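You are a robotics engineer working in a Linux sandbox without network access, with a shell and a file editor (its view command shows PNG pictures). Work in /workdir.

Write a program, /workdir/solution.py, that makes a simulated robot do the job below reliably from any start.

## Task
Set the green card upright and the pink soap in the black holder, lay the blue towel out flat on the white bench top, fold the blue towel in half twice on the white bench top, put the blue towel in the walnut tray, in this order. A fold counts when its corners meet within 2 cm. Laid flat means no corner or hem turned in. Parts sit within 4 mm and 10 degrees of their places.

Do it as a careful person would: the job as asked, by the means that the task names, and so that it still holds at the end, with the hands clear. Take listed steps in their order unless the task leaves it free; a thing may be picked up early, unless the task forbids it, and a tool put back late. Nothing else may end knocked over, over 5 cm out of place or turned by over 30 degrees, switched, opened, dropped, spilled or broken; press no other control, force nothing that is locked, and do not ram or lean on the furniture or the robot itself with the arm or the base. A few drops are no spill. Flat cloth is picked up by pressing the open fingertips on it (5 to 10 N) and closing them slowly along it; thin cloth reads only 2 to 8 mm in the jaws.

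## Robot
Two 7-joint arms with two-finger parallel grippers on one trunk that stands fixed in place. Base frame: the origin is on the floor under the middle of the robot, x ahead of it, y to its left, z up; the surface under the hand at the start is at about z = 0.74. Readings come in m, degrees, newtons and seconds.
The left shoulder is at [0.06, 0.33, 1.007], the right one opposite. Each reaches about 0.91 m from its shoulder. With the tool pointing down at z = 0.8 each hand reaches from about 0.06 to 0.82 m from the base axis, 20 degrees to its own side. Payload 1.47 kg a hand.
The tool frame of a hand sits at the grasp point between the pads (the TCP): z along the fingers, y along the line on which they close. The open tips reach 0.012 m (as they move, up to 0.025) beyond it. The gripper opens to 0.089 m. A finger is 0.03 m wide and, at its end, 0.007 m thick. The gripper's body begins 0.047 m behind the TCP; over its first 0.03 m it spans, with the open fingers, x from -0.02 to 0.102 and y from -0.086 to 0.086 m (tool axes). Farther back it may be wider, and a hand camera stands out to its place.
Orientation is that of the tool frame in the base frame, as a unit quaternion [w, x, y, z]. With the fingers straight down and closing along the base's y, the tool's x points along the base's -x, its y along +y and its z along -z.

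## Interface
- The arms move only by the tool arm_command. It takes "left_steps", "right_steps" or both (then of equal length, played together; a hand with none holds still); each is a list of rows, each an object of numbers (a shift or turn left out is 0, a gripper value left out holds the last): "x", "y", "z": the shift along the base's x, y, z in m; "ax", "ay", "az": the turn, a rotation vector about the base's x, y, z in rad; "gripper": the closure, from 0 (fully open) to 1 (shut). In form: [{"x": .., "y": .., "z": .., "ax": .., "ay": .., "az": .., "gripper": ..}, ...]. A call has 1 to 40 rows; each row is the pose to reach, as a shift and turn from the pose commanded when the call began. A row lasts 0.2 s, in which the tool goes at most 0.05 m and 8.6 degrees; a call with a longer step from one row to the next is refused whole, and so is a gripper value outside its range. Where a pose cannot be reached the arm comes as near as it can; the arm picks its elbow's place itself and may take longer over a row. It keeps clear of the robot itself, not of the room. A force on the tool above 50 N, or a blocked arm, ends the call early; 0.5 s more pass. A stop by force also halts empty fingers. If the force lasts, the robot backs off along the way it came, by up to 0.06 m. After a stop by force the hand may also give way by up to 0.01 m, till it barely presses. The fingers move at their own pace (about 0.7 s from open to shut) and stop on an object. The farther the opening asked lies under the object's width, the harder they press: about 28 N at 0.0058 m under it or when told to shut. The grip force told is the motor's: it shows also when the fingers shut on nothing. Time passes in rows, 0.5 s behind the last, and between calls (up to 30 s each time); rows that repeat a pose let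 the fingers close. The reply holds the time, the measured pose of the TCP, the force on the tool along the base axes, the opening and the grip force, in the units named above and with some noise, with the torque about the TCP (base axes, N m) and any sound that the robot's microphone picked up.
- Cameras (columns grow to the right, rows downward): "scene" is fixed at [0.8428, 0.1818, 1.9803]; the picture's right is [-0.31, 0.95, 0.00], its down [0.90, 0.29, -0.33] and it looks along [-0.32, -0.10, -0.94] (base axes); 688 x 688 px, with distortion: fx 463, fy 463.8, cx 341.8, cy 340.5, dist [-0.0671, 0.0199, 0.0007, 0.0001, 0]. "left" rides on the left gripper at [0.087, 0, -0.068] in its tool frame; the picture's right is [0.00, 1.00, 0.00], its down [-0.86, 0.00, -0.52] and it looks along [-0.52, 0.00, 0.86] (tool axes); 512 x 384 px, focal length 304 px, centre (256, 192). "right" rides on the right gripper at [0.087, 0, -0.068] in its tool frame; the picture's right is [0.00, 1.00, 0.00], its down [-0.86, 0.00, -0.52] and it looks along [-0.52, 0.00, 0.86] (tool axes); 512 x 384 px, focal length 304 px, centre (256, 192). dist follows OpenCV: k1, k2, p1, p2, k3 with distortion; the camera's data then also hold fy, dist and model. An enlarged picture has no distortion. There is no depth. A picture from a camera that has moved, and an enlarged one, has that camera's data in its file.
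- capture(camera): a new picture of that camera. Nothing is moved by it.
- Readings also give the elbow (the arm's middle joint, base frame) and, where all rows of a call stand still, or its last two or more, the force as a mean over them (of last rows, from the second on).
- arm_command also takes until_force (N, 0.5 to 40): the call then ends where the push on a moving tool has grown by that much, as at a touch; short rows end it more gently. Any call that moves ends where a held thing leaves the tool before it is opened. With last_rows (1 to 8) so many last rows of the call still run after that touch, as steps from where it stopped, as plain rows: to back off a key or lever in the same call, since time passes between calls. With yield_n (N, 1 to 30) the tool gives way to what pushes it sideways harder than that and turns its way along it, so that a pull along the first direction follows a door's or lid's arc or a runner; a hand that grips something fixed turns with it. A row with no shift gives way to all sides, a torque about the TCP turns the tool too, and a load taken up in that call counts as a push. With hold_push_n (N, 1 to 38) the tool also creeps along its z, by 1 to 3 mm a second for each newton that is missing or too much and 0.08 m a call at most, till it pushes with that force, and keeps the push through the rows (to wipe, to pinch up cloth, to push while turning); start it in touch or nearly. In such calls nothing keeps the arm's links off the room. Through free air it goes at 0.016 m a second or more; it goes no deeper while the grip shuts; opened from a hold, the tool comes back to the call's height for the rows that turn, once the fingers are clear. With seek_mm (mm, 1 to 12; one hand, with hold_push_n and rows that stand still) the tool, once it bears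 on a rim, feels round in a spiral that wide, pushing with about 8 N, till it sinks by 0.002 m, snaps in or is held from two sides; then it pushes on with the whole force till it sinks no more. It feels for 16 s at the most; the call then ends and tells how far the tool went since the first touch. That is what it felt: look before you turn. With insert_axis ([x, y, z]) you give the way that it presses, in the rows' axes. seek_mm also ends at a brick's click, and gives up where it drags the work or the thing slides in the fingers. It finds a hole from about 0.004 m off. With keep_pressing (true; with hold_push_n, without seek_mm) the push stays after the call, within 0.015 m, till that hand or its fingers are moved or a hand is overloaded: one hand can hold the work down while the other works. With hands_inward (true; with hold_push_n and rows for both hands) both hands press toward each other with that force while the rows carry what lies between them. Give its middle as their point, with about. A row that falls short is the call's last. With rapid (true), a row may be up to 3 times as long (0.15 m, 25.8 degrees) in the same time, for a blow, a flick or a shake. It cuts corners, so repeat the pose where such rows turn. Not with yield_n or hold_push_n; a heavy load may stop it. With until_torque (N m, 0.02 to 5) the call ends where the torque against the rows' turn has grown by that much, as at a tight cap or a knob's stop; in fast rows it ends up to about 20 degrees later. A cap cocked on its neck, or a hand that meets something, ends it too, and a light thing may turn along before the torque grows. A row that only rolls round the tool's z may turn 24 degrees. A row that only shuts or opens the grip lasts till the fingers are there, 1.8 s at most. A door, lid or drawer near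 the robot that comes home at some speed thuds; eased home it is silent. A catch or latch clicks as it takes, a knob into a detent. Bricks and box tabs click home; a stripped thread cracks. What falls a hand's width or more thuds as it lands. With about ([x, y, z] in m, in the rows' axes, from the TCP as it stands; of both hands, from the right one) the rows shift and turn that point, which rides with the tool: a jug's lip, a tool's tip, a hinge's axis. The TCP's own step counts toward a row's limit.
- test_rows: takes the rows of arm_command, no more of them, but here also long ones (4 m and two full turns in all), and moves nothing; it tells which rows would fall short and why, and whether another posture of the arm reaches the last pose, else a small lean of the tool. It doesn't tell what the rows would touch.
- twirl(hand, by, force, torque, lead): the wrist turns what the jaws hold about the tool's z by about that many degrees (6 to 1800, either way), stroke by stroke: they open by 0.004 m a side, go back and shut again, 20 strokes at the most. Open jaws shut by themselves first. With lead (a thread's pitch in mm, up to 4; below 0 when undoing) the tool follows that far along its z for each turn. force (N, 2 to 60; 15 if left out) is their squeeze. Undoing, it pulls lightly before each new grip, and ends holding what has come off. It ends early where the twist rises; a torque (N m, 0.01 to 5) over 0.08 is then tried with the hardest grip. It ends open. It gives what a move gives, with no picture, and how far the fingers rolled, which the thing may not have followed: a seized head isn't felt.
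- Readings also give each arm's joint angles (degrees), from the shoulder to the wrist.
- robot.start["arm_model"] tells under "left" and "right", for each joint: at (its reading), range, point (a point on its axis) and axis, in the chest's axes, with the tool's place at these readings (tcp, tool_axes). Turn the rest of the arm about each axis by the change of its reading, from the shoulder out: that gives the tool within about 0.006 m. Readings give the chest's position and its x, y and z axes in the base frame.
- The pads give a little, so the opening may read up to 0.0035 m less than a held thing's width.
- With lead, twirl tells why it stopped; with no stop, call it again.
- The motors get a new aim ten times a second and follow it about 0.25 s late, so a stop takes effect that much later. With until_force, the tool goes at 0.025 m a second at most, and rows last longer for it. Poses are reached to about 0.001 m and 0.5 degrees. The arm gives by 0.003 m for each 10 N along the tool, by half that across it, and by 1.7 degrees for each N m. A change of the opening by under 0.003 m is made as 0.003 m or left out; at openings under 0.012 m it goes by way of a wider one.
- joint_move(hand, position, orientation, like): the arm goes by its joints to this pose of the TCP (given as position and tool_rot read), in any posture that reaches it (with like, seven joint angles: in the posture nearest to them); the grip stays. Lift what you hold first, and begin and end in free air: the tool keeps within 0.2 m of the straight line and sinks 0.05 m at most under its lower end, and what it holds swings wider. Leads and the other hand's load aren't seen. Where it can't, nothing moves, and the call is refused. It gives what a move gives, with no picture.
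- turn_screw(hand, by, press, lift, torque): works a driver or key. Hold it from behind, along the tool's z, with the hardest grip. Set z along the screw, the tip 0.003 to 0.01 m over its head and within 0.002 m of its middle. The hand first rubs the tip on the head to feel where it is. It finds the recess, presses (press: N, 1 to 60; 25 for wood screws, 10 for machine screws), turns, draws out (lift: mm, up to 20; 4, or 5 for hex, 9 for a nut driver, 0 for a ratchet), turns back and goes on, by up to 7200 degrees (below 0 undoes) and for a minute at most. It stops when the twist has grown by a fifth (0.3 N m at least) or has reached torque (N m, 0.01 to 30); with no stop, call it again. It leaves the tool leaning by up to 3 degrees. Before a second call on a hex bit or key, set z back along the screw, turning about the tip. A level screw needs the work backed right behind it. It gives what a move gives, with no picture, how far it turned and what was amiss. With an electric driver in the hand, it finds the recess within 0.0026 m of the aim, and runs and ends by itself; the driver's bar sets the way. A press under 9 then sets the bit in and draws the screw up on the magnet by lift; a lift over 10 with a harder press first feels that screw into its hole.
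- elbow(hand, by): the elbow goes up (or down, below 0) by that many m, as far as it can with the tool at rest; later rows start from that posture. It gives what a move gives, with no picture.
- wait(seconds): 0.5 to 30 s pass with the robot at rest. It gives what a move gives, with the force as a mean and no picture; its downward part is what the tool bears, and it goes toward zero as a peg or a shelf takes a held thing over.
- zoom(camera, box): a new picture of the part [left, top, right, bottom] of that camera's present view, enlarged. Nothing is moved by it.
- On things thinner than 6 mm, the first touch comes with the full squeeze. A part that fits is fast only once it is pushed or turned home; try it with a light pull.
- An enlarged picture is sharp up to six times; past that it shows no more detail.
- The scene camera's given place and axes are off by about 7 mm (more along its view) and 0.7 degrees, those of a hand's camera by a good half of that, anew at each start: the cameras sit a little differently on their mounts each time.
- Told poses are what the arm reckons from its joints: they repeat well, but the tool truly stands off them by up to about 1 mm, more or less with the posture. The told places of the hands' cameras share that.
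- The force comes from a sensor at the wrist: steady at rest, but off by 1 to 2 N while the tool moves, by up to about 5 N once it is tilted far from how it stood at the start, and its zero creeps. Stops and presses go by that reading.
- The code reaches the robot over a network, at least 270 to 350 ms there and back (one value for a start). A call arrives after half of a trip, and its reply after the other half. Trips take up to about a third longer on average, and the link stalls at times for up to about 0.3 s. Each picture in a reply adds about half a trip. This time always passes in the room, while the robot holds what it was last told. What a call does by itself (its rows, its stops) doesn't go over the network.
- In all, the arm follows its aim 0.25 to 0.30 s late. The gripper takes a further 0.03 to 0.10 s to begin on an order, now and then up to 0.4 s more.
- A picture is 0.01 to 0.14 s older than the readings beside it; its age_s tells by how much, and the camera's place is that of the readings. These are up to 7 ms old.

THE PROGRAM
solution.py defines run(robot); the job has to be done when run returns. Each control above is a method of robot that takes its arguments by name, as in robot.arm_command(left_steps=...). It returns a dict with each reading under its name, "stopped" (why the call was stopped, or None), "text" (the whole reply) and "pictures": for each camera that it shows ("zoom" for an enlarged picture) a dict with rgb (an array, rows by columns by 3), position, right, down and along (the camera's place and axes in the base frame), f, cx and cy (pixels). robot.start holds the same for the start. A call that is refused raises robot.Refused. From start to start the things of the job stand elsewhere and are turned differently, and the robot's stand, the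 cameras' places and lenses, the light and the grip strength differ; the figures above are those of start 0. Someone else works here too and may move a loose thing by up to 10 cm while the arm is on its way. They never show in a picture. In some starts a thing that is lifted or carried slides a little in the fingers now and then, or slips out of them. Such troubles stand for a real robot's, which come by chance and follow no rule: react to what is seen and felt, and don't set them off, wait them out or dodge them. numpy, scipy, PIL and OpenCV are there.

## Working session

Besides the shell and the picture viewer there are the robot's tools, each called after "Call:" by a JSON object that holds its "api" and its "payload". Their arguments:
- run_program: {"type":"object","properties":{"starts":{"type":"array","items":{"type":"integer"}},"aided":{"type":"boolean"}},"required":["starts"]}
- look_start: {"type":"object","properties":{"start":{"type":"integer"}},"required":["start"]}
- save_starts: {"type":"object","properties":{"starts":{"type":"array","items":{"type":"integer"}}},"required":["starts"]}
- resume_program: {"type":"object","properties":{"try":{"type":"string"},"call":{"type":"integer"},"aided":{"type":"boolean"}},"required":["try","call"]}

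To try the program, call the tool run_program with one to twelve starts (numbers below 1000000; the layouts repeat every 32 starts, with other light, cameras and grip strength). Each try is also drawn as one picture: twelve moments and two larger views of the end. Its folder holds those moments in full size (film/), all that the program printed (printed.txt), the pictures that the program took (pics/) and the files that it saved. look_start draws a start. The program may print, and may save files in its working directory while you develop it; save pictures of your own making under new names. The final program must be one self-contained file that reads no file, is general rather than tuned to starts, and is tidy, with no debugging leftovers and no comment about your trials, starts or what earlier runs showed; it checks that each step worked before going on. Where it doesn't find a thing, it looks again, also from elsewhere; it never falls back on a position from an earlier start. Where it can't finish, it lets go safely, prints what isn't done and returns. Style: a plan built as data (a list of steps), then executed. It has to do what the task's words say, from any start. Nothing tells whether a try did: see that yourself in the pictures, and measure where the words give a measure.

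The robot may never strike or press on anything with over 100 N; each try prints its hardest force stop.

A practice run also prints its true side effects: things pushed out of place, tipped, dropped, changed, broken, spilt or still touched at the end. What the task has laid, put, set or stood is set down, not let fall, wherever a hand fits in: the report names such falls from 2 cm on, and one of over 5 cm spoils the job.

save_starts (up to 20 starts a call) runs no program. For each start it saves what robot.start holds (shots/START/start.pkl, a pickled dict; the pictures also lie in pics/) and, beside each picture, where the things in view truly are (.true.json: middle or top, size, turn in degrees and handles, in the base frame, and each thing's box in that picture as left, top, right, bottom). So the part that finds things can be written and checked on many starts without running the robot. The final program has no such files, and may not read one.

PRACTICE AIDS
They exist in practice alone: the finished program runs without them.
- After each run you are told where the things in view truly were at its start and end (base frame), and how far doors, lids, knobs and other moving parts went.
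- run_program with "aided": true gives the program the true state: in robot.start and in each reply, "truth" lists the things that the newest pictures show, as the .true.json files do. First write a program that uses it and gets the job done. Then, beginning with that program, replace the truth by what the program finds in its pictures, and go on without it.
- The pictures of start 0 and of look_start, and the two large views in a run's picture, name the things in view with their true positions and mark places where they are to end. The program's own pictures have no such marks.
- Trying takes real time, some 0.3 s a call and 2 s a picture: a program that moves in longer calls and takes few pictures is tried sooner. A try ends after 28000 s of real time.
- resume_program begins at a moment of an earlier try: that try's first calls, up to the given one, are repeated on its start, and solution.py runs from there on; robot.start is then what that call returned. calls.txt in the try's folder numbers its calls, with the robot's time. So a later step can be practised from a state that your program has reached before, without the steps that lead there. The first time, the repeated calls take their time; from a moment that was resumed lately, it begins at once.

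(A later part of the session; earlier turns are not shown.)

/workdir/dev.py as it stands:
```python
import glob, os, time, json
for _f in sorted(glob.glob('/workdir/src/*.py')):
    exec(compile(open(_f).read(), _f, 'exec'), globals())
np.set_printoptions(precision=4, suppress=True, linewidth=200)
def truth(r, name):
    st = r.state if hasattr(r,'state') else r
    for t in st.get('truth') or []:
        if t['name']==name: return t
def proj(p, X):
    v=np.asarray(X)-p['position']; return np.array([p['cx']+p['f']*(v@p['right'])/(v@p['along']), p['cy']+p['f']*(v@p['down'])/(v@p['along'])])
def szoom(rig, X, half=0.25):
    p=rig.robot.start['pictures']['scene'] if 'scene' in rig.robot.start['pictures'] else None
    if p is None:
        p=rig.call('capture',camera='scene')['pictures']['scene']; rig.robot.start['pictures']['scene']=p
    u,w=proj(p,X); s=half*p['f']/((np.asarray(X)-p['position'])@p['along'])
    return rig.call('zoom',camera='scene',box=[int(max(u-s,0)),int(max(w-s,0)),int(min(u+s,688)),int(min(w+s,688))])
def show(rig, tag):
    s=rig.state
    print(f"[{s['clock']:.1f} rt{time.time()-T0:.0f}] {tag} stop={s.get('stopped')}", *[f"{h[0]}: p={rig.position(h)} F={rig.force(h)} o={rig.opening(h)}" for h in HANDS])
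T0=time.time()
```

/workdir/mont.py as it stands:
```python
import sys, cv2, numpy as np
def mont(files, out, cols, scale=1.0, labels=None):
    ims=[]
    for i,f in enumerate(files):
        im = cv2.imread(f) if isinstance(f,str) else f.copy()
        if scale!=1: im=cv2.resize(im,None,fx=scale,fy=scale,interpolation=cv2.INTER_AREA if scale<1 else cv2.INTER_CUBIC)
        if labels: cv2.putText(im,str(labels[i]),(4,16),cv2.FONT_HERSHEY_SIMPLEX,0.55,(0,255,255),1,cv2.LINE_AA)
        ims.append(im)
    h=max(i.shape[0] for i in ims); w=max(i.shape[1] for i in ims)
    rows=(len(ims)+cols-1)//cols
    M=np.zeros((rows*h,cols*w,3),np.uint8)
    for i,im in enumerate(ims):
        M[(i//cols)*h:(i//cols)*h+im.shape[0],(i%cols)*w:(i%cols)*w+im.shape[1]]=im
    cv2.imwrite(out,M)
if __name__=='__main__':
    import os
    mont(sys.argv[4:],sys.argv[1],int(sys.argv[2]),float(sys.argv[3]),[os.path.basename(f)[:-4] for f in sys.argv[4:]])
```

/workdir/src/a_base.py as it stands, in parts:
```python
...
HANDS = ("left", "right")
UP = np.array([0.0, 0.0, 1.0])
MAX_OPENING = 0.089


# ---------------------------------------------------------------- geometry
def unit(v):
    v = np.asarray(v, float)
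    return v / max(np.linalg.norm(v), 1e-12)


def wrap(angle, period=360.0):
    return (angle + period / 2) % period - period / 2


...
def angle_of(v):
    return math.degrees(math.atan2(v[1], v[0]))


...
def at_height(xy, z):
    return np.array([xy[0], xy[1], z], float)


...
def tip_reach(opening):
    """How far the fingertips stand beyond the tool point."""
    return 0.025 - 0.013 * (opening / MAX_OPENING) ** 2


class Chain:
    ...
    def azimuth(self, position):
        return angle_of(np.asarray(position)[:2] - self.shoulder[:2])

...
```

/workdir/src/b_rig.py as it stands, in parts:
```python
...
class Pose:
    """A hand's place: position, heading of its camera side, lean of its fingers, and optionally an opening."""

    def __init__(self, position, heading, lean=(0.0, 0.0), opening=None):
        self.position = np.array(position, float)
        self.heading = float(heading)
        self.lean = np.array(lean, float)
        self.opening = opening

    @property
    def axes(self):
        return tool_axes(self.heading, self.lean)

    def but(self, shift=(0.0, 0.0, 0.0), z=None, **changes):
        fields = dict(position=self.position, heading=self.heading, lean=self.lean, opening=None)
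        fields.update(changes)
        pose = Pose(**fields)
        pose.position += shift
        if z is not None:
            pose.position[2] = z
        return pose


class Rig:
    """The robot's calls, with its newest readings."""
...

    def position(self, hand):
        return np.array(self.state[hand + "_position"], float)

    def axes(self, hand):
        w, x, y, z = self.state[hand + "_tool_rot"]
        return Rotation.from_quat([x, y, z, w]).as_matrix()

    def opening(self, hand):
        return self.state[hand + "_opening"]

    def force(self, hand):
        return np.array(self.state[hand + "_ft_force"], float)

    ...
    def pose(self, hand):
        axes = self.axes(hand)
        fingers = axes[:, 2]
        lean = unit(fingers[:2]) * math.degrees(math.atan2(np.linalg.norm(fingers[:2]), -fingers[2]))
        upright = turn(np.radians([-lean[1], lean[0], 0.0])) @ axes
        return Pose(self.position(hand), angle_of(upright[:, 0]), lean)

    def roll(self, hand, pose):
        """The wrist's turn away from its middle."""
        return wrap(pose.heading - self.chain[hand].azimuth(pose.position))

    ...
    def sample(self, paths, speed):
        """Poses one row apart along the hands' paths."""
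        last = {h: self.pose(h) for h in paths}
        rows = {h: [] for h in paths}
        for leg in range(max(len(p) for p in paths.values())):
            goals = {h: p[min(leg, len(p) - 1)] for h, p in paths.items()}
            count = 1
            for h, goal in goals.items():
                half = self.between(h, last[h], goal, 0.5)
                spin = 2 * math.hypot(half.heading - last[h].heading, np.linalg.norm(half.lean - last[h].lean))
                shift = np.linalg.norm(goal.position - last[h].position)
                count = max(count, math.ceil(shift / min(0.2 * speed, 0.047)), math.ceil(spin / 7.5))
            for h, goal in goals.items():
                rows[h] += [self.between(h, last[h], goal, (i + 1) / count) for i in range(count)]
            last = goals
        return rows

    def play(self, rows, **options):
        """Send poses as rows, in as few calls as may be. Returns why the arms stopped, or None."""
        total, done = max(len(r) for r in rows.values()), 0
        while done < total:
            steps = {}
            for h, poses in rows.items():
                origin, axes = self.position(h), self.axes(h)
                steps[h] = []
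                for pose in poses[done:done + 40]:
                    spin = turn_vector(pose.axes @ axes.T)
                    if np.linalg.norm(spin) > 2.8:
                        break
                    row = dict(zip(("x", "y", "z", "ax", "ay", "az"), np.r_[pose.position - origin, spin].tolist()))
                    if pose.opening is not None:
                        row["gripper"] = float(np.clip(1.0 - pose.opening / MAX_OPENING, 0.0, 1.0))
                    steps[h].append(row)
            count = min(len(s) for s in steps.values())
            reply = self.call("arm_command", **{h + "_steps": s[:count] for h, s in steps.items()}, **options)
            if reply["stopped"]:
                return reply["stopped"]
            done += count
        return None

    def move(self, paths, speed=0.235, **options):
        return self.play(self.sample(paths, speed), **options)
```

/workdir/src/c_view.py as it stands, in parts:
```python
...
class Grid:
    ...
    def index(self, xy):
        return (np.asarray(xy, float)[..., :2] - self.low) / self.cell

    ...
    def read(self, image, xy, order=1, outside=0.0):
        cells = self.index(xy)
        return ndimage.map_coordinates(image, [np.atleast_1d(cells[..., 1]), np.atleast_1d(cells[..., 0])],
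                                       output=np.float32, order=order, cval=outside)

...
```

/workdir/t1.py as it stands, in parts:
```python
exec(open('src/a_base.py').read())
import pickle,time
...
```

View /workdir/v/a.png

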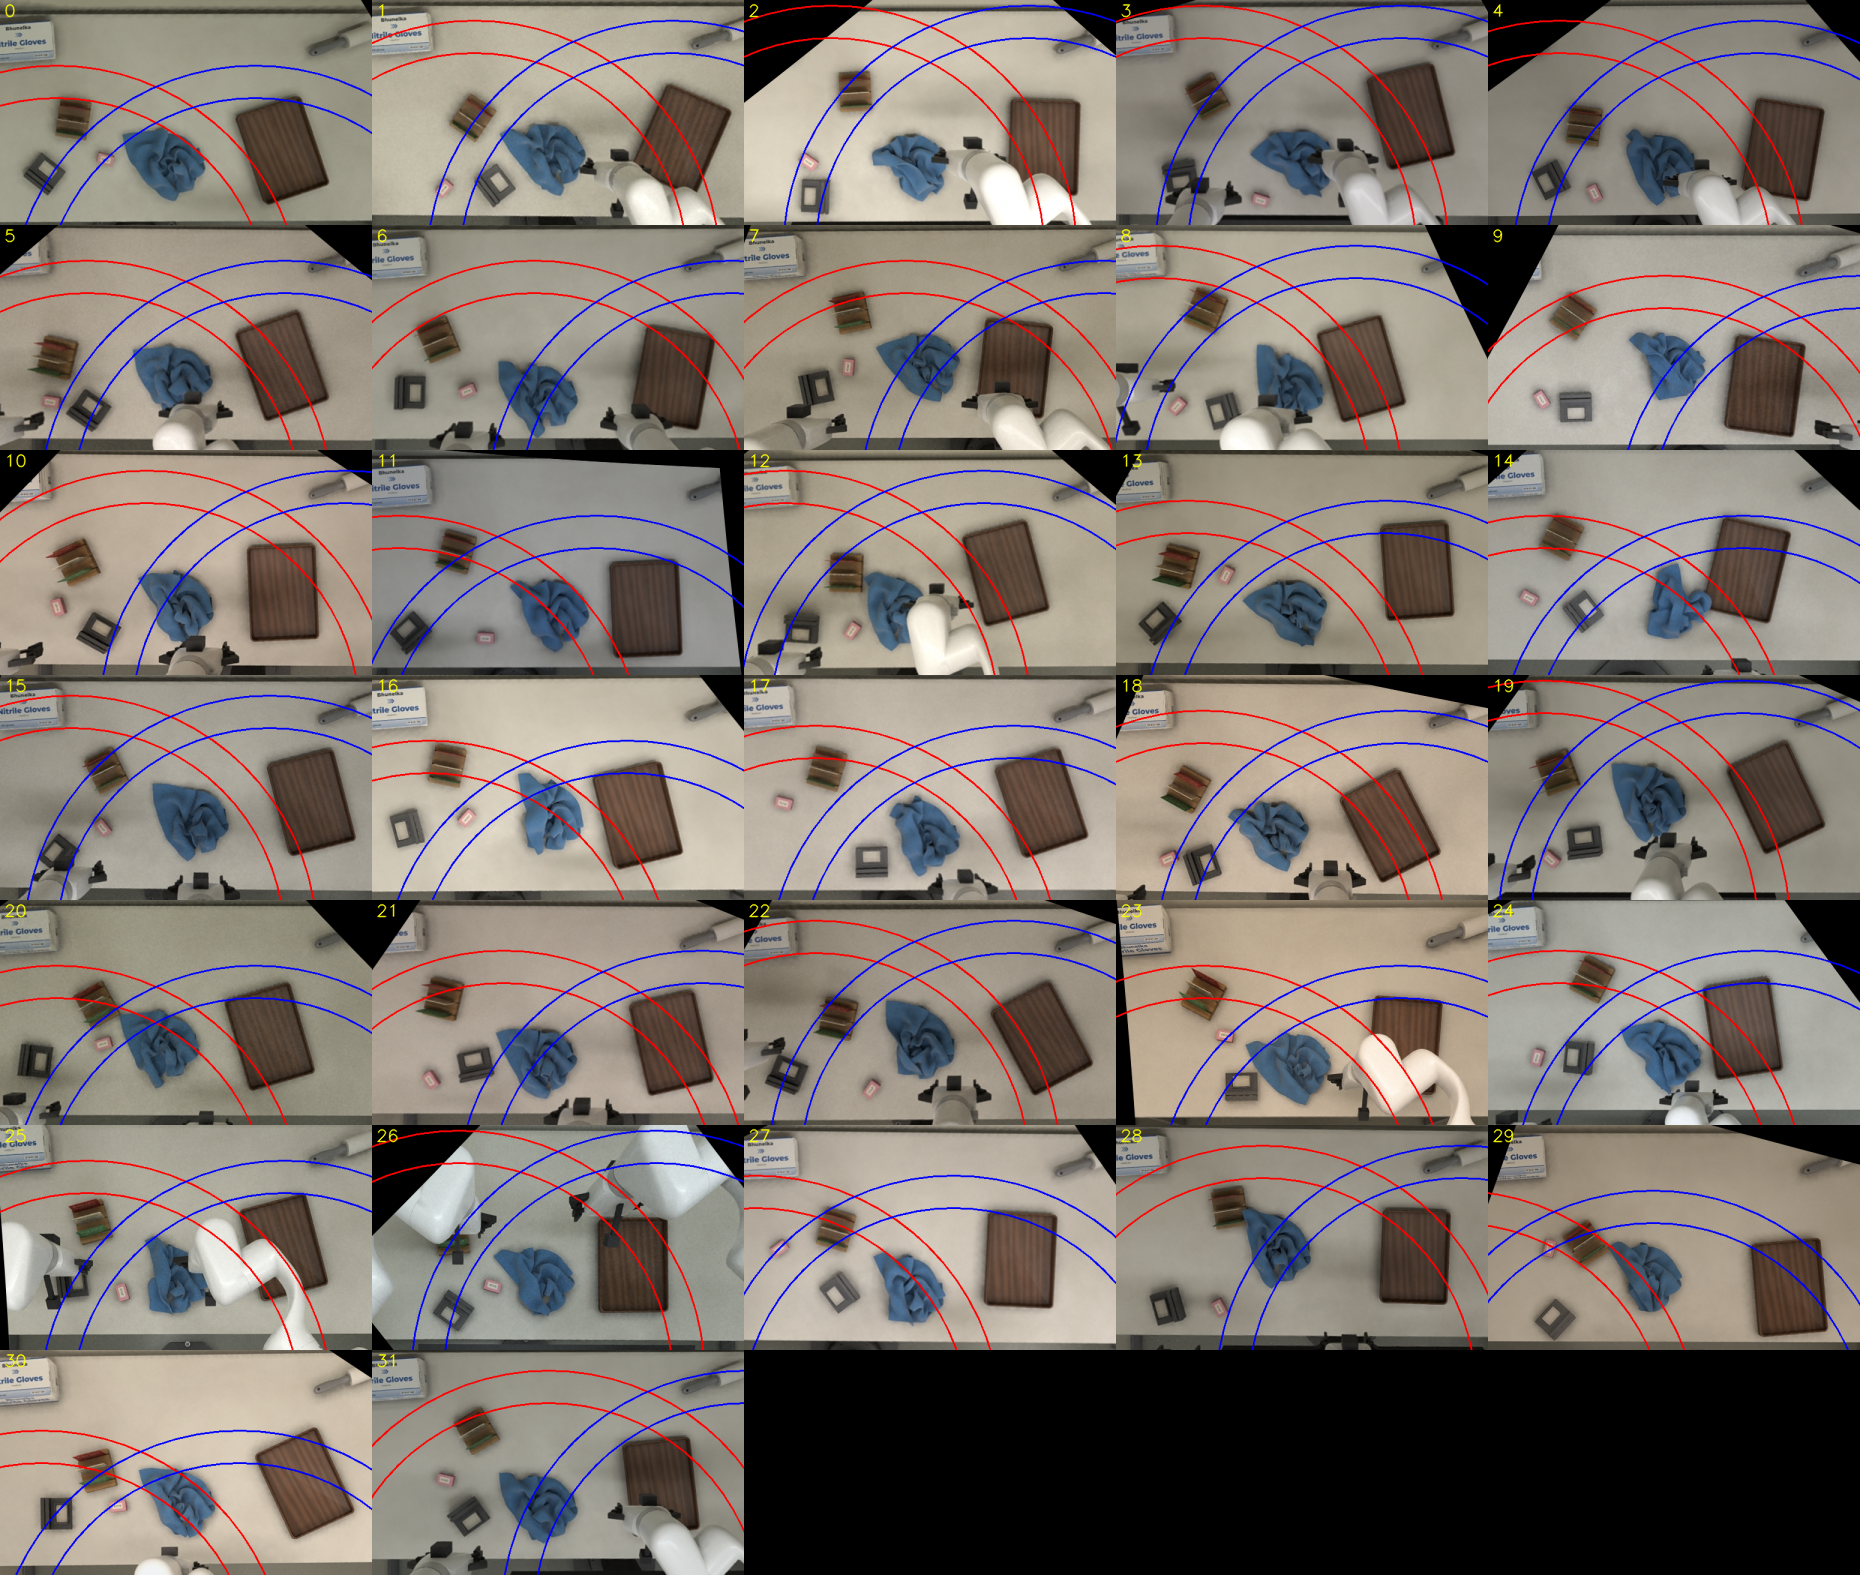

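```bash
cd /workdir && cat >> dev.py <<'E'
def xpinch(rig, poses, force=6, opening=0.04, n=3):
    rig.move({h:[p.but(z=max(p.position[2]+0.06,0.86),opening=opening),p] for h,p in poses.items()})
    for h,p in poses.items():
        rig.move({h:[p.but(z=0.755)]},until_force=2.5)
    P={h:rig.pose(h) for h in poses}
    rig.play({h:[p]*2+[p.but(opening=o) for o in np.linspace(opening,0,n+1)[1:]]+[p] for h,p in P.items()},hold_push_n=force); show(rig,'pinched')
def near_heading(rig,h,pos,hd):
    az=rig.chain[h].azimuth(pos); return az+wrap(hd-az,180)
def park(rig):
    rig.move({'left':[Pose([0.25,0.55,1.02],45,opening=0.04)],'right':[Pose([0.25,-0.55,1.02],-45,opening=0.04)]})
def tc(rig):
    t=truth(rig,'blue towel'); C=np.array(t['own_corners']); print('  corners',C.tolist(),'open',t['lies_open'],'top',t['top_z'],'edges',np.linalg.norm(C-np.roll(C,-1,0),axis=1).round(3)); return C
E
cat > sheet.py <<'E'
import sys,glob
from mont import *
pat=sys.argv[1:]; fs=[]
H=int(pat.pop(0)); cols=int(pat.pop(0))
for p in pat: fs+=[f for f in sorted(glob.glob(p)) if '/000_' not in f]
ims=[cv2.imread(f) for f in fs]
ims=[cv2.resize(i,(int(i.shape[1]*H/i.shape[0]),H),interpolation=cv2.INTER_AREA) for i in ims]
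mont(ims,'v/a.png',cols,1,[f.split('/')[1].split('start')[-1]+':'+f.split('/')[-1][:-4] for f in fs])
E
cat > solution.py <<'E'
exec(open('/workdir/dev.py').read())
def run(robot):
    rig=Rig(robot)
    t=truth(rig,'blue towel'); C=np.array(t['own_corners']); mid=np.array(t['centre'])
    bench=np.array(truth(rig,'white bench top')['top']); xn=bench[0]-0.345; yc=bench[1]+0.01
    rig.move({'left':[Pose([0.45,0.35,0.98],0,opening=0.04)],'right':[Pose([0.35,-0.3,0.98],0,opening=0.04)]}); show(rig,'ready')
    szoom(rig,mid,0.2)
    P={}
    for h,c in (('left',C[2]),('right',C[3])):
        d=unit((mid-c)[:2]); p=at_height(c[:2]+d*0.026,c[2]+0.04)
        P[h]=Pose(p,near_heading(rig,h,p,angle_of(d)))
    xpinch(rig,P)
    rig.move({h:[p.but(z=0.9)] for h,p in P.items()},speed=0.12); show(rig,'lifted')
    def both(x,z,lean,w=0.125): return {'left':Pose([x,yc+w,z],rig.hl,(lean,-lean*0.2)),'right':Pose([x,yc-w,z],rig.hr,(lean,lean*0.2))}
    rig.hl=near_heading(rig,'left',[0.6,yc],90); rig.hr=near_heading(rig,'right',[0.6,yc],-90)
    rig.move({h:[p] for h,p in both(xn+0.2,1.19,30).items()},speed=0.15); show(rig,'up')
    szoom(rig,[xn+0.2,yc,1.0],0.3); tc(rig)
    for w in (0.13,0.135,0.14,0.145):
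        rig.move({h:[p]*3 for h,p in both(xn+0.2,1.19,30,w).items()}); show(rig,f'stretch {w}')
        if abs(rig.force('left')[1]-rig.force('right')[1])>2.5: break
    szoom(rig,[xn+0.2,yc,1.0],0.3); tc(rig)
    xf=min(xn+0.45,0.80)
    way=[both(xf,1.19,50,w),both(xf,1.14,50,w),both(xf-0.38,0.80,0,w),both(xn+0.03,0.772,0,w)]
    rig.move({h:[q[h] for q in way] for h in HANDS},speed=0.15); show(rig,'laid')
    rig.move({h:[rig.pose(h).but(opening=0.04)]*2+[rig.pose(h).but(z=0.9)] for h in HANDS},speed=0.12); show(rig,'released')
    park(rig)
    szoom(rig,[xn+0.22,yc,0.74],0.3); tc(rig)
E
```

```text
(no output)
```

Call:
{"api": "run_program", "payload": {"starts": [5,15,22], "aided": true}}

```text
start 5: the program ran to its end; ended at 51 s after 19 calls; force stops 0; side effects: none; picture: runs/006_start5/film.png
truly, at the start (base frame, m): black holder middle [0.378, 0.298, 0.755], turned 55.0 degrees; green card middle [0.508, 0.414, 0.783], turned -103.0 degrees; pink soap middle [0.405, 0.423, 0.749], turned -99.0 degrees; blue towel middle [0.479, 0.009, 0.759], its own corners [[0.418, -0.01, 0.743], [0.527, -0.092, 0.743], [0.576, 0.16, 0.744], [0.36, 0.003, 0.758]], 32% lying open; white bench top top [0.629, 0.0, 0.74], turned -90.0 degrees; tray top [0.528, -0.333, 0.745], turned -70.0 degrees; cream card middle [0.548, 0.405, 0.783], turned -103.0 degrees; red card middle [0.589, 0.395, 0.783], turned -103.0 degrees; oak card rack middle [0.548, 0.405, 0.751], turned -103.0 degrees; walnut tray middle [0.528, -0.333, 0.752], turned -70.0 degrees
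truly, at the end (base frame, m): black holder middle [0.378, 0.298, 0.755], turned 55.0 degrees; green card middle [0.508, 0.414, 0.783], turned -103.0 degrees; pink soap middle [0.405, 0.423, 0.749], turned -99.0 degrees; blue towel middle [0.537, 0.182, 0.755], its own corners [[0.538, 0.213, 0.743], [0.608, 0.103, 0.743], [0.292, 0.149, 0.768], [0.562, 0.204, 0.772]], 34% lying open; white bench top top [0.629, 0.0, 0.74], turned -90.0 degrees; tray top [0.528, -0.333, 0.745], turned -70.0 degrees; cream card middle [0.548, 0.405, 0.783], turned -103.0 degrees; oak card rack middle [0.548, 0.405, 0.751], turned -103.0 degrees; red card middle [0.589, 0.395, 0.783], turned -103.0 degrees; walnut tray middle [0.528, -0.333, 0.752], turned -70.0 degrees
[6.5 rt4] ready stop=None l: p=[0.4504 0.35   0.9795] F=[-0.1  0.1 -0.1] o=0.0397 r: p=[ 0.3506 -0.2996  0.9804] F=[ 0.   0.1 -0.1] o=0.04
[21.7 rt53] pinched stop=None l: p=[0.5633 0.1377 0.7681] F=[0.4 0.  6. ] o=0.0043 r: p=[0.3864 0.0054 0.7747] F=[-0.7  1.4  5.8] o=0.0059
[24.0 rt64] lifted stop=None l: p=[0.5602 0.1393 0.8951] F=[-0.2  0.1 -0.9] o=0.004 r: p=[0.3855 0.0032 0.896 ] F=[ 0.1 -0.6 -0.5] o=0.0053
[28.3 rt80] up stop=stopped in row 18 (right hand): the held thing left the tool; the commanded pose is now the measured one l: p=[0.4986 0.1355 1.1342] F=[-0.1  0.2 -1. ] o=0.004 r: p=[ 0.4654 -0.0934  1.135 ] F=[-0.1 -1.   0.1] o=0.0
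  corners [[0.372, 0.163, 0.743], [0.535, 0.031, 0.743], [0.513, 0.114, 1.129], [0.499, 0.202, 0.856]] open 0.17 top 1.129 edges [0.21  0.395 0.287 0.174]
[30.9 rt90] stretch 0.13 stop=None l: p=[0.484  0.1401 1.1903] F=[ 0.1  0.  -0.6] o=0.004 r: p=[ 0.4838 -0.1204  1.1905] F=[-0.4 -0.7 -0.4] o=0.0
[32.4 rt94] stretch 0.135 stop=None l: p=[0.4837 0.1449 1.1895] F=[-0.1 -0.2 -0.5] o=0.004 r: p=[ 0.4844 -0.1246  1.1897] F=[ 0.  -0.8  0.3] o=0.0
[33.9 rt98] stretch 0.14 stop=None l: p=[0.4841 0.1499 1.1901] F=[ 0.1 -0.2 -0.8] o=0.004 r: p=[ 0.4839 -0.1304  1.1894] F=[-0.1 -0.5 -0.4] o=0.0
[35.4 rt102] stretch 0.145 stop=None l: p=[0.4838 0.1552 1.1899] F=[ 0.   0.  -0.8] o=0.004 r: p=[ 0.4837 -0.1341  1.1907] F=[-0.1 -0.7  0. ] o=0.0
  corners [[0.386, 0.165, 0.743], [0.452, 0.12, 0.764], [0.489, 0.132, 1.182], [0.492, 0.213, 0.914]] open 0.13 top 1.182 edges [0.083 0.42  0.28  0.207]
[42.9 rt121] laid stop=None l: p=[0.3149 0.155  0.773 ] F=[1.1 0.  2.1] o=0.0037 r: p=[ 0.3138 -0.1355  0.7715] F=[-0.2 -0.5  0.1] o=0.0
[45.8 rt125] released stop=None l: p=[0.3144 0.1551 0.8994] F=[-0.2  0.  -0.5] o=0.0397 r: p=[ 0.3139 -0.1358  0.9007] F=[-0.1 -0.2  0.2] o=0.04
  corners [[0.538, 0.213, 0.743], [0.608, 0.103, 0.743], [0.292, 0.149, 0.768], [0.562, 0.204, 0.772]] open 0.34 top 0.784 edges [0.13  0.32  0.276 0.039]

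start 15: the program ran to its end; ended at 49 s after 16 calls; force stops 0; side effects: none; picture: runs/006_start15/film.png
truly, at the start (base frame, m): black holder middle [0.345, 0.397, 0.755], turned 141.0 degrees; green card middle [0.589, 0.218, 0.783], turned -63.0 degrees; pink soap middle [0.436, 0.248, 0.749], turned -141.0 degrees; blue towel middle [0.459, -0.059, 0.758], its own corners [[0.389, -0.075, 0.743], [0.501, -0.161, 0.743], [0.582, 0.084, 0.744], [0.327, -0.037, 0.751]], 34% lying open; white bench top top [0.579, -0.05, 0.74], turned -90.0 degrees; tray top [0.525, -0.443, 0.745], turned -76.0 degrees; cream card middle [0.626, 0.237, 0.783], turned -63.0 degrees; oak card rack middle [0.626, 0.237, 0.751], turned -63.0 degrees; red card middle [0.664, 0.256, 0.783], turned -63.0 degrees
truly, at the end (base frame, m): black holder middle [0.345, 0.397, 0.755], turned 141.0 degrees; green card middle [0.589, 0.218, 0.783], turned -63.0 degrees; pink soap middle [0.436, 0.248, 0.749], turned -141.0 degrees; blue towel middle [0.421, 0.003, 0.745], its own corners [[0.637, -0.15, 0.743], [0.626, 0.145, 0.743], [0.296, 0.159, 0.744], [0.295, -0.126, 0.743]], 84% lying open; white bench top top [0.579, -0.05, 0.74], turned -90.0 degrees; tray top [0.525, -0.443, 0.745], turned -76.0 degrees; walnut tray middle [0.525, -0.443, 0.752], turned -76.0 degrees
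[6.7 rt4] ready stop=None l: p=[0.4502 0.3499 0.9794] F=[0.  0.  0.2] o=0.0396 r: p=[ 0.3497 -0.2993  0.9792] F=[ 0.2 -0.1 -0.2] o=0.0396
[22.6 rt47] pinched stop=None l: p=[0.5664 0.0633 0.7682] F=[-1.2 -0.3  6.4] o=0.0041 r: p=[ 0.3542 -0.0412  0.7752] F=[ 0.9 -0.5  5.9] o=0.0071
[24.9 rt57] lifted stop=None l: p=[0.5638 0.0658 0.8962] F=[ 0.1 -0.4  0.3] o=0.0041 r: p=[ 0.3509 -0.0421  0.897 ] F=[ 0.  -0.1 -0.4] o=0.0069
[30.3 rt80] up stop=None l: p=[0.4315 0.0763 1.1916] F=[  0.4 -15.7  -0.1] o=0.0041 r: p=[ 0.4325 -0.1572  1.1912] F=[-0.7 15.6 -0.6] o=0.0041
  corners [[0.455, -0.142, 0.802], [0.448, 0.084, 0.805], [0.437, 0.052, 1.183], [0.432, -0.182, 1.161]] open 0.11 top 1.183 edges [0.226 0.38  0.235 0.362]
[32.3 rt87] stretch 0.13 stop=None l: p=[0.43   0.0806 1.1914] F=[  0.6 -32.8   0.2] o=0.0041 r: p=[ 0.4318 -0.1603  1.1901] F=[-0.8 32.5 -0.9] o=0.0041
  corners [[0.467, -0.139, 0.8], [0.462, 0.088, 0.809], [0.436, 0.056, 1.183], [0.431, -0.185, 1.16]] open 0.11 top 1.183 edges [0.227 0.376 0.242 0.365]
[39.8 rt112] laid stop=None l: p=[0.2787 0.0867 0.7815] F=[  2.4 -34.9   2.8] o=0.0043 r: p=[ 0.2761 -0.1728  0.7784] F=[-0.6 34.9  0.9] o=0.0032
[42.8 rt118] released stop=None l: p=[0.2706 0.1079 0.8877] F=[ 0.3 -0.3 -0.2] o=0.0407 r: p=[ 0.2677 -0.1876  0.8917] F=[-0.2 -0.1 -0.2] o=0.0405
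  corners [[0.637, -0.15, 0.743], [0.626, 0.145, 0.743], [0.296, 0.159, 0.744], [0.295, -0.126, 0.743]] open 0.84 top 0.775 edges [0.295 0.33  0.285 0.343]

start 22: the program crashed; ended at 3 s after 2 calls; force stops 0; side effects: none; picture: runs/006_start22/film.png
truly, at the start (base frame, m): black holder middle [0.385, 0.413, 0.755], turned 68.0 degrees; green card middle [0.526, 0.255, 0.783], turned -102.0 degrees; pink soap middle [0.335, 0.137, 0.749], turned -36.0 degrees; blue towel middle [0.483, -0.024, 0.76], its own corners [[0.405, -0.02, 0.743], [0.497, -0.136, 0.743], [0.624, 0.091, 0.744], [0.389, -0.034, 0.769]], 31% lying open; white bench top top [0.579, -0.05, 0.74], turned -90.0 degrees; tray top [0.501, -0.422, 0.745], turned -62.0 degrees; cream card middle [0.567, 0.246, 0.783], turned -102.0 degrees; red card middle [0.608, 0.237, 0.783], turned -102.0 degrees; oak card rack middle [0.567, 0.246, 0.751], turned -102.0 degrees; walnut tray middle [0.501, -0.422, 0.752], turned -62.0 degrees; box of nitrile gloves middle [0.829, 0.49, 0.773], turned -86.0 degrees
truly, at the end (base frame, m): black holder middle [0.385, 0.413, 0.755], turned 68.0 degrees; green card middle [0.526, 0.255, 0.783], turned -102.0 degrees; pink soap middle [0.335, 0.137, 0.749], turned -36.0 degrees; blue towel middle [0.483, -0.024, 0.76], its own corners [[0.405, -0.02, 0.743], [0.497, -0.136, 0.743], [0.624, 0.091, 0.744], [0.389, -0.034, 0.769]], 31% lying open; white bench top top [0.579, -0.05, 0.74], turned -90.0 degrees; tray top [0.501, -0.422, 0.745], turned -62.0 degrees; cream card middle [0.567, 0.246, 0.783], turned -102.0 degrees; red card middle [0.608, 0.237, 0.783], turned -102.0 degrees; oak card rack middle [0.567, 0.246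, 0.751], turned -102.0 degrees; walnut tray middle [0.501, -0.422, 0.752], turned -62.0 degrees; box of nitrile gloves middle [0.829, 0.49, 0.773], turned -86.0 degrees
Traceback (most recent call last):
  File "solution.py", line 6, in run
    rig.move({'left':[Pose([0.45,0.35,0.98],0,opening=0.04)],'right':[Pose([0.35,-0.3,0.98],0,opening=0.04)]}); show(rig,'ready')
    ~~~~~~~~^^^^^^^^^^^^^^^^^^^^^^^^^^^^^^^^^^^^^^^^^^^^^^^^^^^^^^^^^^^^^^^^^^^^^^^^^^^^^^^^^^^^^^^^^^^^^^^^^^
  File "/workdir/src/b_rig.py", line 117, in move
    return self.play(self.sample(paths, speed), **options)
           ~~~~~~~~~^^^^^^^^^^^^^^^^^^^^^^^^^^^^^^^^^^^^^^
  File "/workdir/src/b_rig.py", line 110, in play
    reply = self.call("arm_command", **{h + "_steps": s[:count] for h, s in steps.items()}, **options)
  File "/workdir/src/b_rig.py", line 38, in call
    reply = getattr(self.robot, control)(**arguments)
Refused: row 1 steps farther than a row can; nothing moved
```

```bash
cd /workdir; ls runs; for d in runs/006*; do cut -c1-210 $d/printed.txt; done; python3 sheet.py 400 4 'runs/006*/pics/*.png'
```

```text
002_start1
004_start0
005_start0
006_start15
006_start22
006_start5
[6.7 rt4] ready stop=None l: p=[0.4502 0.3499 0.9794] F=[0.  0.  0.2] o=0.0396 r: p=[ 0.3497 -0.2993  0.9792] F=[ 0.2 -0.1 -0.2] o=0.0396
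[22.6 rt47] pinched stop=None l: p=[0.5664 0.0633 0.7682] F=[-1.2 -0.3  6.4] o=0.0041 r: p=[ 0.3542 -0.0412  0.7752] F=[ 0.9 -0.5  5.9] o=0.0071
[24.9 rt57] lifted stop=None l: p=[0.5638 0.0658 0.8962] F=[ 0.1 -0.4  0.3] o=0.0041 r: p=[ 0.3509 -0.0421  0.897 ] F=[ 0.  -0.1 -0.4] o=0.0069
[30.3 rt80] up stop=None l: p=[0.4315 0.0763 1.1916] F=[  0.4 -15.7  -0.1] o=0.0041 r: p=[ 0.4325 -0.1572  1.1912] F=[-0.7 15.6 -0.6] o=0.0041
  corners [[0.455, -0.142, 0.802], [0.448, 0.084, 0.805], [0.437, 0.052, 1.183], [0.432, -0.182, 1.161]] open 0.11 top 1.183 edges [0.226 0.38  0.235 0.362]
[32.3 rt87] stretch 0.13 stop=None l: p=[0.43   0.0806 1.1914] F=[  0.6 -32.8   0.2] o=0.0041 r: p=[ 0.4318 -0.1603  1.1901] F=[-0.8 32.5 -0.9] o=0.0041
  corners [[0.467, -0.139, 0.8], [0.462, 0.088, 0.809], [0.436, 0.056, 1.183], [0.431, -0.185, 1.16]] open 0.11 top 1.183 edges [0.227 0.376 0.242 0.365]
[39.8 rt112] laid stop=None l: p=[0.2787 0.0867 0.7815] F=[  2.4 -34.9   2.8] o=0.0043 r: p=[ 0.2761 -0.1728  0.7784] F=[-0.6 34.9  0.9] o=0.0032
[42.8 rt118] released stop=None l: p=[0.2706 0.1079 0.8877] F=[ 0.3 -0.3 -0.2] o=0.0407 r: p=[ 0.2677 -0.1876  0.8917] F=[-0.2 -0.1 -0.2] o=0.0405
  corners [[0.637, -0.15, 0.743], [0.626, 0.145, 0.743], [0.296, 0.159, 0.744], [0.295, -0.126, 0.743]] open 0.84 top 0.775 edges [0.295 0.33  0.285 0.343]
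Traceback (most recent call last):
  File "solution.py", line 6, in run
    rig.move({'left':[Pose([0.45,0.35,0.98],0,opening=0.04)],'right':[Pose([0.35,-0.3,0.98],0,opening=0.04)]}); show(rig,'ready')
    ~~~~~~~~^^^^^^^^^^^^^^^^^^^^^^^^^^^^^^^^^^^^^^^^^^^^^^^^^^^^^^^^^^^^^^^^^^^^^^^^^^^^^^^^^^^^^^^^^^^^^^^^^^
  File "/workdir/src/b_rig.py", line 117, in move
    return self.play(self.sample(paths, speed), **options)
           ~~~~~~~~~^^^^^^^^^^^^^^^^^^^^^^^^^^^^^^^^^^^^^^
  File "/workdir/src/b_rig.py", line 110, in play
    reply = self.call("arm_command", **{h + "_steps": s[:count] for h, s in steps.items()}, **options)
  File "/workdir/src/b_rig.py", line 38, in call
    reply = getattr(self.robot, control)(**arguments)
Refused: row 1 steps farther than a row can; nothing moved
[6.5 rt4] ready stop=None l: p=[0.4504 0.35   0.9795] F=[-0.1  0.1 -0.1] o=0.0397 r: p=[ 0.3506 -0.2996  0.9804] F=[ 0.   0.1 -0.1] o=0.04
[21.7 rt53] pinched stop=None l: p=[0.5633 0.1377 0.7681] F=[0.4 0.  6. ] o=0.0043 r: p=[0.3864 0.0054 0.7747] F=[-0.7  1.4  5.8] o=0.0059
[24.0 rt64] lifted stop=None l: p=[0.5602 0.1393 0.8951] F=[-0.2  0.1 -0.9] o=0.004 r: p=[0.3855 0.0032 0.896 ] F=[ 0.1 -0.6 -0.5] o=0.0053
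[28.3 rt80] up stop=stopped in row 18 (right hand): the held thing left the tool; the commanded pose is now the measured one l: p=[0.4986 0.1355 1.1342] F=[-0.1  0.2 -1. ] o=0.004 r: p=[ 0.4654 -0.0934  1.135 ]
  corners [[0.372, 0.163, 0.743], [0.535, 0.031, 0.743], [0.513, 0.114, 1.129], [0.499, 0.202, 0.856]] open 0.17 top 1.129 edges [0.21  0.395 0.287 0.174]
[30.9 rt90] stretch 0.13 stop=None l: p=[0.484  0.1401 1.1903] F=[ 0.1  0.  -0.6] o=0.004 r: p=[ 0.4838 -0.1204  1.1905] F=[-0.4 -0.7 -0.4] o=0.0
[32.4 rt94] stretch 0.135 stop=None l: p=[0.4837 0.1449 1.1895] F=[-0.1 -0.2 -0.5] o=0.004 r: p=[ 0.4844 -0.1246  1.1897] F=[ 0.  -0.8  0.3] o=0.0
[33.9 rt98] stretch 0.14 stop=None l: p=[0.4841 0.1499 1.1901] F=[ 0.1 -0.2 -0.8] o=0.004 r: p=[ 0.4839 -0.1304  1.1894] F=[-0.1 -0.5 -0.4] o=0.0
[35.4 rt102] stretch 0.145 stop=None l: p=[0.4838 0.1552 1.1899] F=[ 0.   0.  -0.8] o=0.004 r: p=[ 0.4837 -0.1341  1.1907] F=[-0.1 -0.7  0. ] o=0.0
  corners [[0.386, 0.165, 0.743], [0.452, 0.12, 0.764], [0.489, 0.132, 1.182], [0.492, 0.213, 0.914]] open 0.13 top 1.182 edges [0.083 0.42  0.28  0.207]
[42.9 rt121] laid stop=None l: p=[0.3149 0.155  0.773 ] F=[1.1 0.  2.1] o=0.0037 r: p=[ 0.3138 -0.1355  0.7715] F=[-0.2 -0.5  0.1] o=0.0
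[45.8 rt125] released stop=None l: p=[0.3144 0.1551 0.8994] F=[-0.2  0.  -0.5] o=0.0397 r: p=[ 0.3139 -0.1358  0.9007] F=[-0.1 -0.2  0.2] o=0.04
  corners [[0.538, 0.213, 0.743], [0.608, 0.103, 0.743], [0.292, 0.149, 0.768], [0.562, 0.204, 0.772]] open 0.34 top 0.784 edges [0.13  0.32  0.276 0.039]
```

View /workdir/v/a.png

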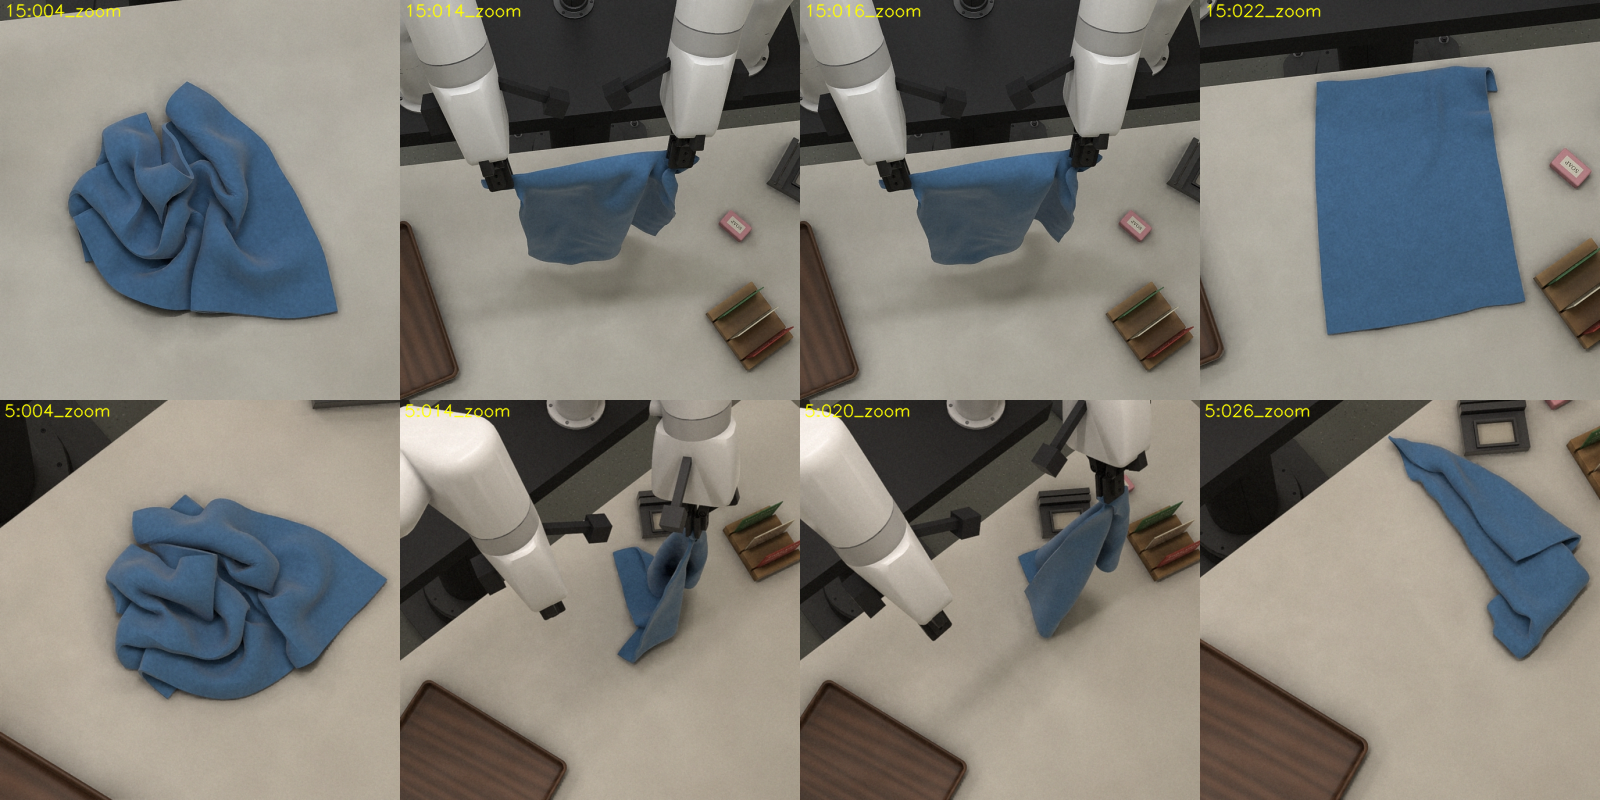

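```bash
cd /workdir && cat runs/006_start15/calls.txt | tr '\n' ';'; python3 - <<'E'
import re
s=open('src/b_rig.py').read()
s=s.replace('''    """A hand's place: position, heading of its camera side, lean of its fingers, and optionally an opening."""''','''    """A hand's place: where its shut fingertips are, the heading of its camera side, the fingers' lean, the opening."""''')
s=s.replace('''    def but(self,''','''    @property
    def tcp(self):
        return self.position - TIPS * self.axes[:, 2]

    def but(self,''')
s=s.replace('''    def position(self, hand):
        return np.array(self.state[hand + "_position"], float)
''','''    def tcp(self, hand):
        return np.array(self.state[hand + "_position"], float)

    def position(self, hand):
        return self.tcp(hand) + TIPS * self.axes(hand)[:, 2]
''')
s=s.replace("origin, axes = self.position(h), self.axes(h)","origin, axes = self.tcp(h), self.axes(h)").replace("np.r_[pose.position - origin, spin]","np.r_[pose.tcp - origin, spin]")
s=s.replace("shift = np.linalg.norm(goal.position - last[h].position)","shift = np.linalg.norm(goal.position - last[h].position) + TIPS * math.radians(spin) * 0.5")
s=s.replace("0.047)","0.045)")
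open('src/b_rig.py','w').write(s)
s=open('src/a_base.py').read()
s=s.replace("MAX_OPENING = 0.089\n","MAX_OPENING = 0.089\nTIPS = 0.025\n").replace("return 0.025 - 0.013 * (opening / MAX_OPENING) ** 2","return TIPS - 0.013 * (opening / MAX_OPENING) ** 2")
open('src/a_base.py','w').write(s)
s=open('dev.py').read()
s=s[:s.index('def xpinch')]
s=s.replace("def show(rig, tag):","def log(*a):\n    print(*a,file=open('log.txt','a'))\ndef show(rig, tag):").replace('''    print(f"[{s['clock']:.1f} rt{time.time()-T0:.0f}] {tag} stop={s.get('stopped')}", *[f"{h[0]}: p={rig.position(h)}''','''    log(f"[{s['clock']:.1f} rt{time.time()-T0:.0f}] {tag} {(s.get('stopped') or '')[:70]}", *[f"{h[0]}: p={rig.position(h).round(3)}''')
s+='''
def xpinch(rig, poses, force=6, opening=0.04, n=2):
    rig.move({h:[p.but(z=max(p.position[2]+0.05,0.83),opening=opening),p] for h,p in poses.items()})
    P={h:p.but(z=0.748) for h,p in poses.items()}
    rig.move({h:[p] for h,p in P.items()},speed=0.1)
    P={h:rig.pose(h) for h in poses}
    rig.play({h:[p]*3+[p.but(opening=o) for o in np.linspace(opening,0,n+1)[1:]] for h,p in P.items()},hold_push_n=force); show(rig,'pinched')
def near_heading(rig,h,pos,hd):
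    az=rig.chain[h].azimuth(pos); return az+wrap(hd-az,180)
def park(rig):
    rig.move({'left':[Pose([0.25,0.55,1.0],45,opening=0.04)],'right':[Pose([0.25,-0.55,1.0],-45,opening=0.04)]})
def tc(rig):
    t=truth(rig,'blue towel'); C=np.array(t['own_corners']); log('  corners',C.tolist(),'open',t['lies_open'],'top',t['top_z'],'edges',np.linalg.norm(C-np.roll(C,-1,0),axis=1).round(3)); return C
'''
open('dev.py','w').write(s)
E
cat > solution.py <<'E'
exec(open('/workdir/dev.py').read())
def run(robot):
    rig=Rig(robot)
    t=truth(rig,'blue towel'); C=np.array(t['own_corners']); mid=np.array(t['centre'])
    bench=np.array(truth(rig,'white bench top')['top']); xn=bench[0]-0.345; yc=bench[1]+0.0
    rig.move({'left':[Pose([0.45,0.35,0.98],0,opening=0.04)],'right':[Pose([0.35,-0.3,0.98],0,opening=0.04)]}); show(rig,'ready')
    P={}
    for h,c in (('left',C[2]),('right',C[3])):
        d=unit((mid-c)[:2]); p=at_height(c[:2]+d*0.022,c[2]+0.02)
        P[h]=Pose(p,angle_of(d))
    xpinch(rig,P)
    rig.move({h:[p.but(z=0.88)] for h,p in P.items()},speed=0.15); show(rig,'lifted')
    def both(x,z,lean,w): return {'left':Pose([x,yc+w,z],-45,(lean,-lean*0.2)),'right':Pose([x,yc-w,z],45,(lean,lean*0.2))}
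    rig.move({h:[p] for h,p in both(xn+0.2,1.19,30,0.10).items()},speed=0.2); show(rig,'up')
    rig.move({h:[p] for h,p in both(xn+0.2,1.19,30,0.15).items()},speed=0.012,until_force=2); show(rig,'stretched')
    w=(rig.position('left')[1]-rig.position('right')[1])/2-0.002
    rig.move({h:[p]*2 for h,p in both(xn+0.2,1.19,30,w).items()}); show(rig,'relaxed')
    szoom(rig,[xn+0.2,yc,1.0],0.3); tc(rig)
    xf=xn+0.52
    way=[both(xf,1.20,50,w),both(xf-0.40,0.80,0,w),both(xn+0.04,0.750,0,w)]
    rig.move({h:[q[h] for q in way] for h in HANDS},speed=0.2); show(rig,'laid')
    szoom(rig,[xn+0.22,yc,0.74],0.3); tc(rig)
    rig.move({h:[rig.pose(h).but(opening=0.04)]+[rig.pose(h).but(z=0.88)] for h in HANDS},speed=0.2); show(rig,'released')
    park(rig)
    szoom(rig,[xn+0.25,yc,0.74],0.3); tc(rig)
E
```

```text
1 5.2 s arm_command;2 6.7 s arm_command;3 7.1 s zoom;4 10.9 s arm_command;5 12.9 s arm_command;6 14.9 s arm_command;7 22.6 s arm_command;8 24.9 s arm_command;9 30.3 s arm_command;10 30.7 s zoom;11 32.3 s arm_command;12 32.7 s zoom;13 39.8 s arm_command;14 42.8 s arm_command;15 48.1 s arm_command;16 48.4 s zoom;
```

Call:
{"api": "run_program", "payload": {"starts": [15,4], "aided": true}}

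```text
start 15: the program ran to its end; ended at 41 s after 15 calls; force stops 0; side effects: none; picture: runs/007_start15/film.png
truly, at the start (base frame, m): black holder middle [0.345, 0.397, 0.755], turned 141.0 degrees; green card middle [0.589, 0.218, 0.783], turned -63.0 degrees; pink soap middle [0.436, 0.248, 0.749], turned -141.0 degrees; blue towel middle [0.459, -0.059, 0.758], its own corners [[0.389, -0.075, 0.743], [0.501, -0.161, 0.743], [0.582, 0.084, 0.744], [0.327, -0.037, 0.751]], 34% lying open; white bench top top [0.579, -0.05, 0.74], turned -90.0 degrees; tray top [0.525, -0.443, 0.745], turned -76.0 degrees; cream card middle [0.626, 0.237, 0.783], turned -63.0 degrees; oak card rack middle [0.626, 0.237, 0.751], turned -63.0 degrees; red card middle [0.664, 0.256, 0.783], turned -63.0 degrees
truly, at the end (base frame, m): black holder middle [0.345, 0.397, 0.755], turned 141.0 degrees; green card middle [0.589, 0.218, 0.783], turned -63.0 degrees; pink soap middle [0.436, 0.248, 0.749], turned -141.0 degrees; blue towel middle [0.459, -0.066, 0.744], its own corners [[0.668, -0.23, 0.743], [0.684, 0.063, 0.743], [0.254, 0.089, 0.75], [0.241, -0.192, 0.745]], 95% lying open; white bench top top [0.579, -0.05, 0.74], turned -90.0 degrees; tray top [0.525, -0.443, 0.745], turned -76.0 degrees; walnut tray middle [0.525, -0.443, 0.752], turned -76.0 degrees

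start 4: the program ran to its end; ended at 38 s after 15 calls; force stops 0; side effects: none; picture: runs/007_start4/film.png
truly, at the start (base frame, m): black holder middle [0.35, 0.365, 0.755], turned -153.0 degrees; green card middle [0.486, 0.259, 0.783], turned -98.0 degrees; pink soap middle [0.306, 0.221, 0.749], turned 26.0 degrees; blue towel middle [0.392, -0.006, 0.76], its own corners [[0.325, -0.021, 0.744], [0.435, -0.109, 0.743], [0.494, 0.117, 0.743], [0.263, 0.015, 0.752]], 31% lying open; white bench top top [0.579, -0.05, 0.74], turned -90.0 degrees; tray top [0.445, -0.401, 0.745], turned -100.0 degrees; walnut tray middle [0.445, -0.401, 0.752], turned -100.0 degrees
truly, at the end (base frame, m): black holder middle [0.35, 0.365, 0.755], turned -153.0 degrees; green card middle [0.486, 0.259, 0.783], turned -98.0 degrees; pink soap middle [0.306, 0.221, 0.749], turned 26.0 degrees; blue towel middle [0.444, -0.068, 0.748], its own corners [[0.604, -0.056, 0.753], [0.674, 0.012, 0.743], [0.246, 0.084, 0.747], [0.248, -0.178, 0.743]], 73% lying open; white bench top top [0.579, -0.05, 0.74], turned -90.0 degrees; tray top [0.445, -0.401, 0.745], turned -100.0 degrees; walnut tray middle [0.445, -0.401, 0.752], turned -100.0 degrees
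```

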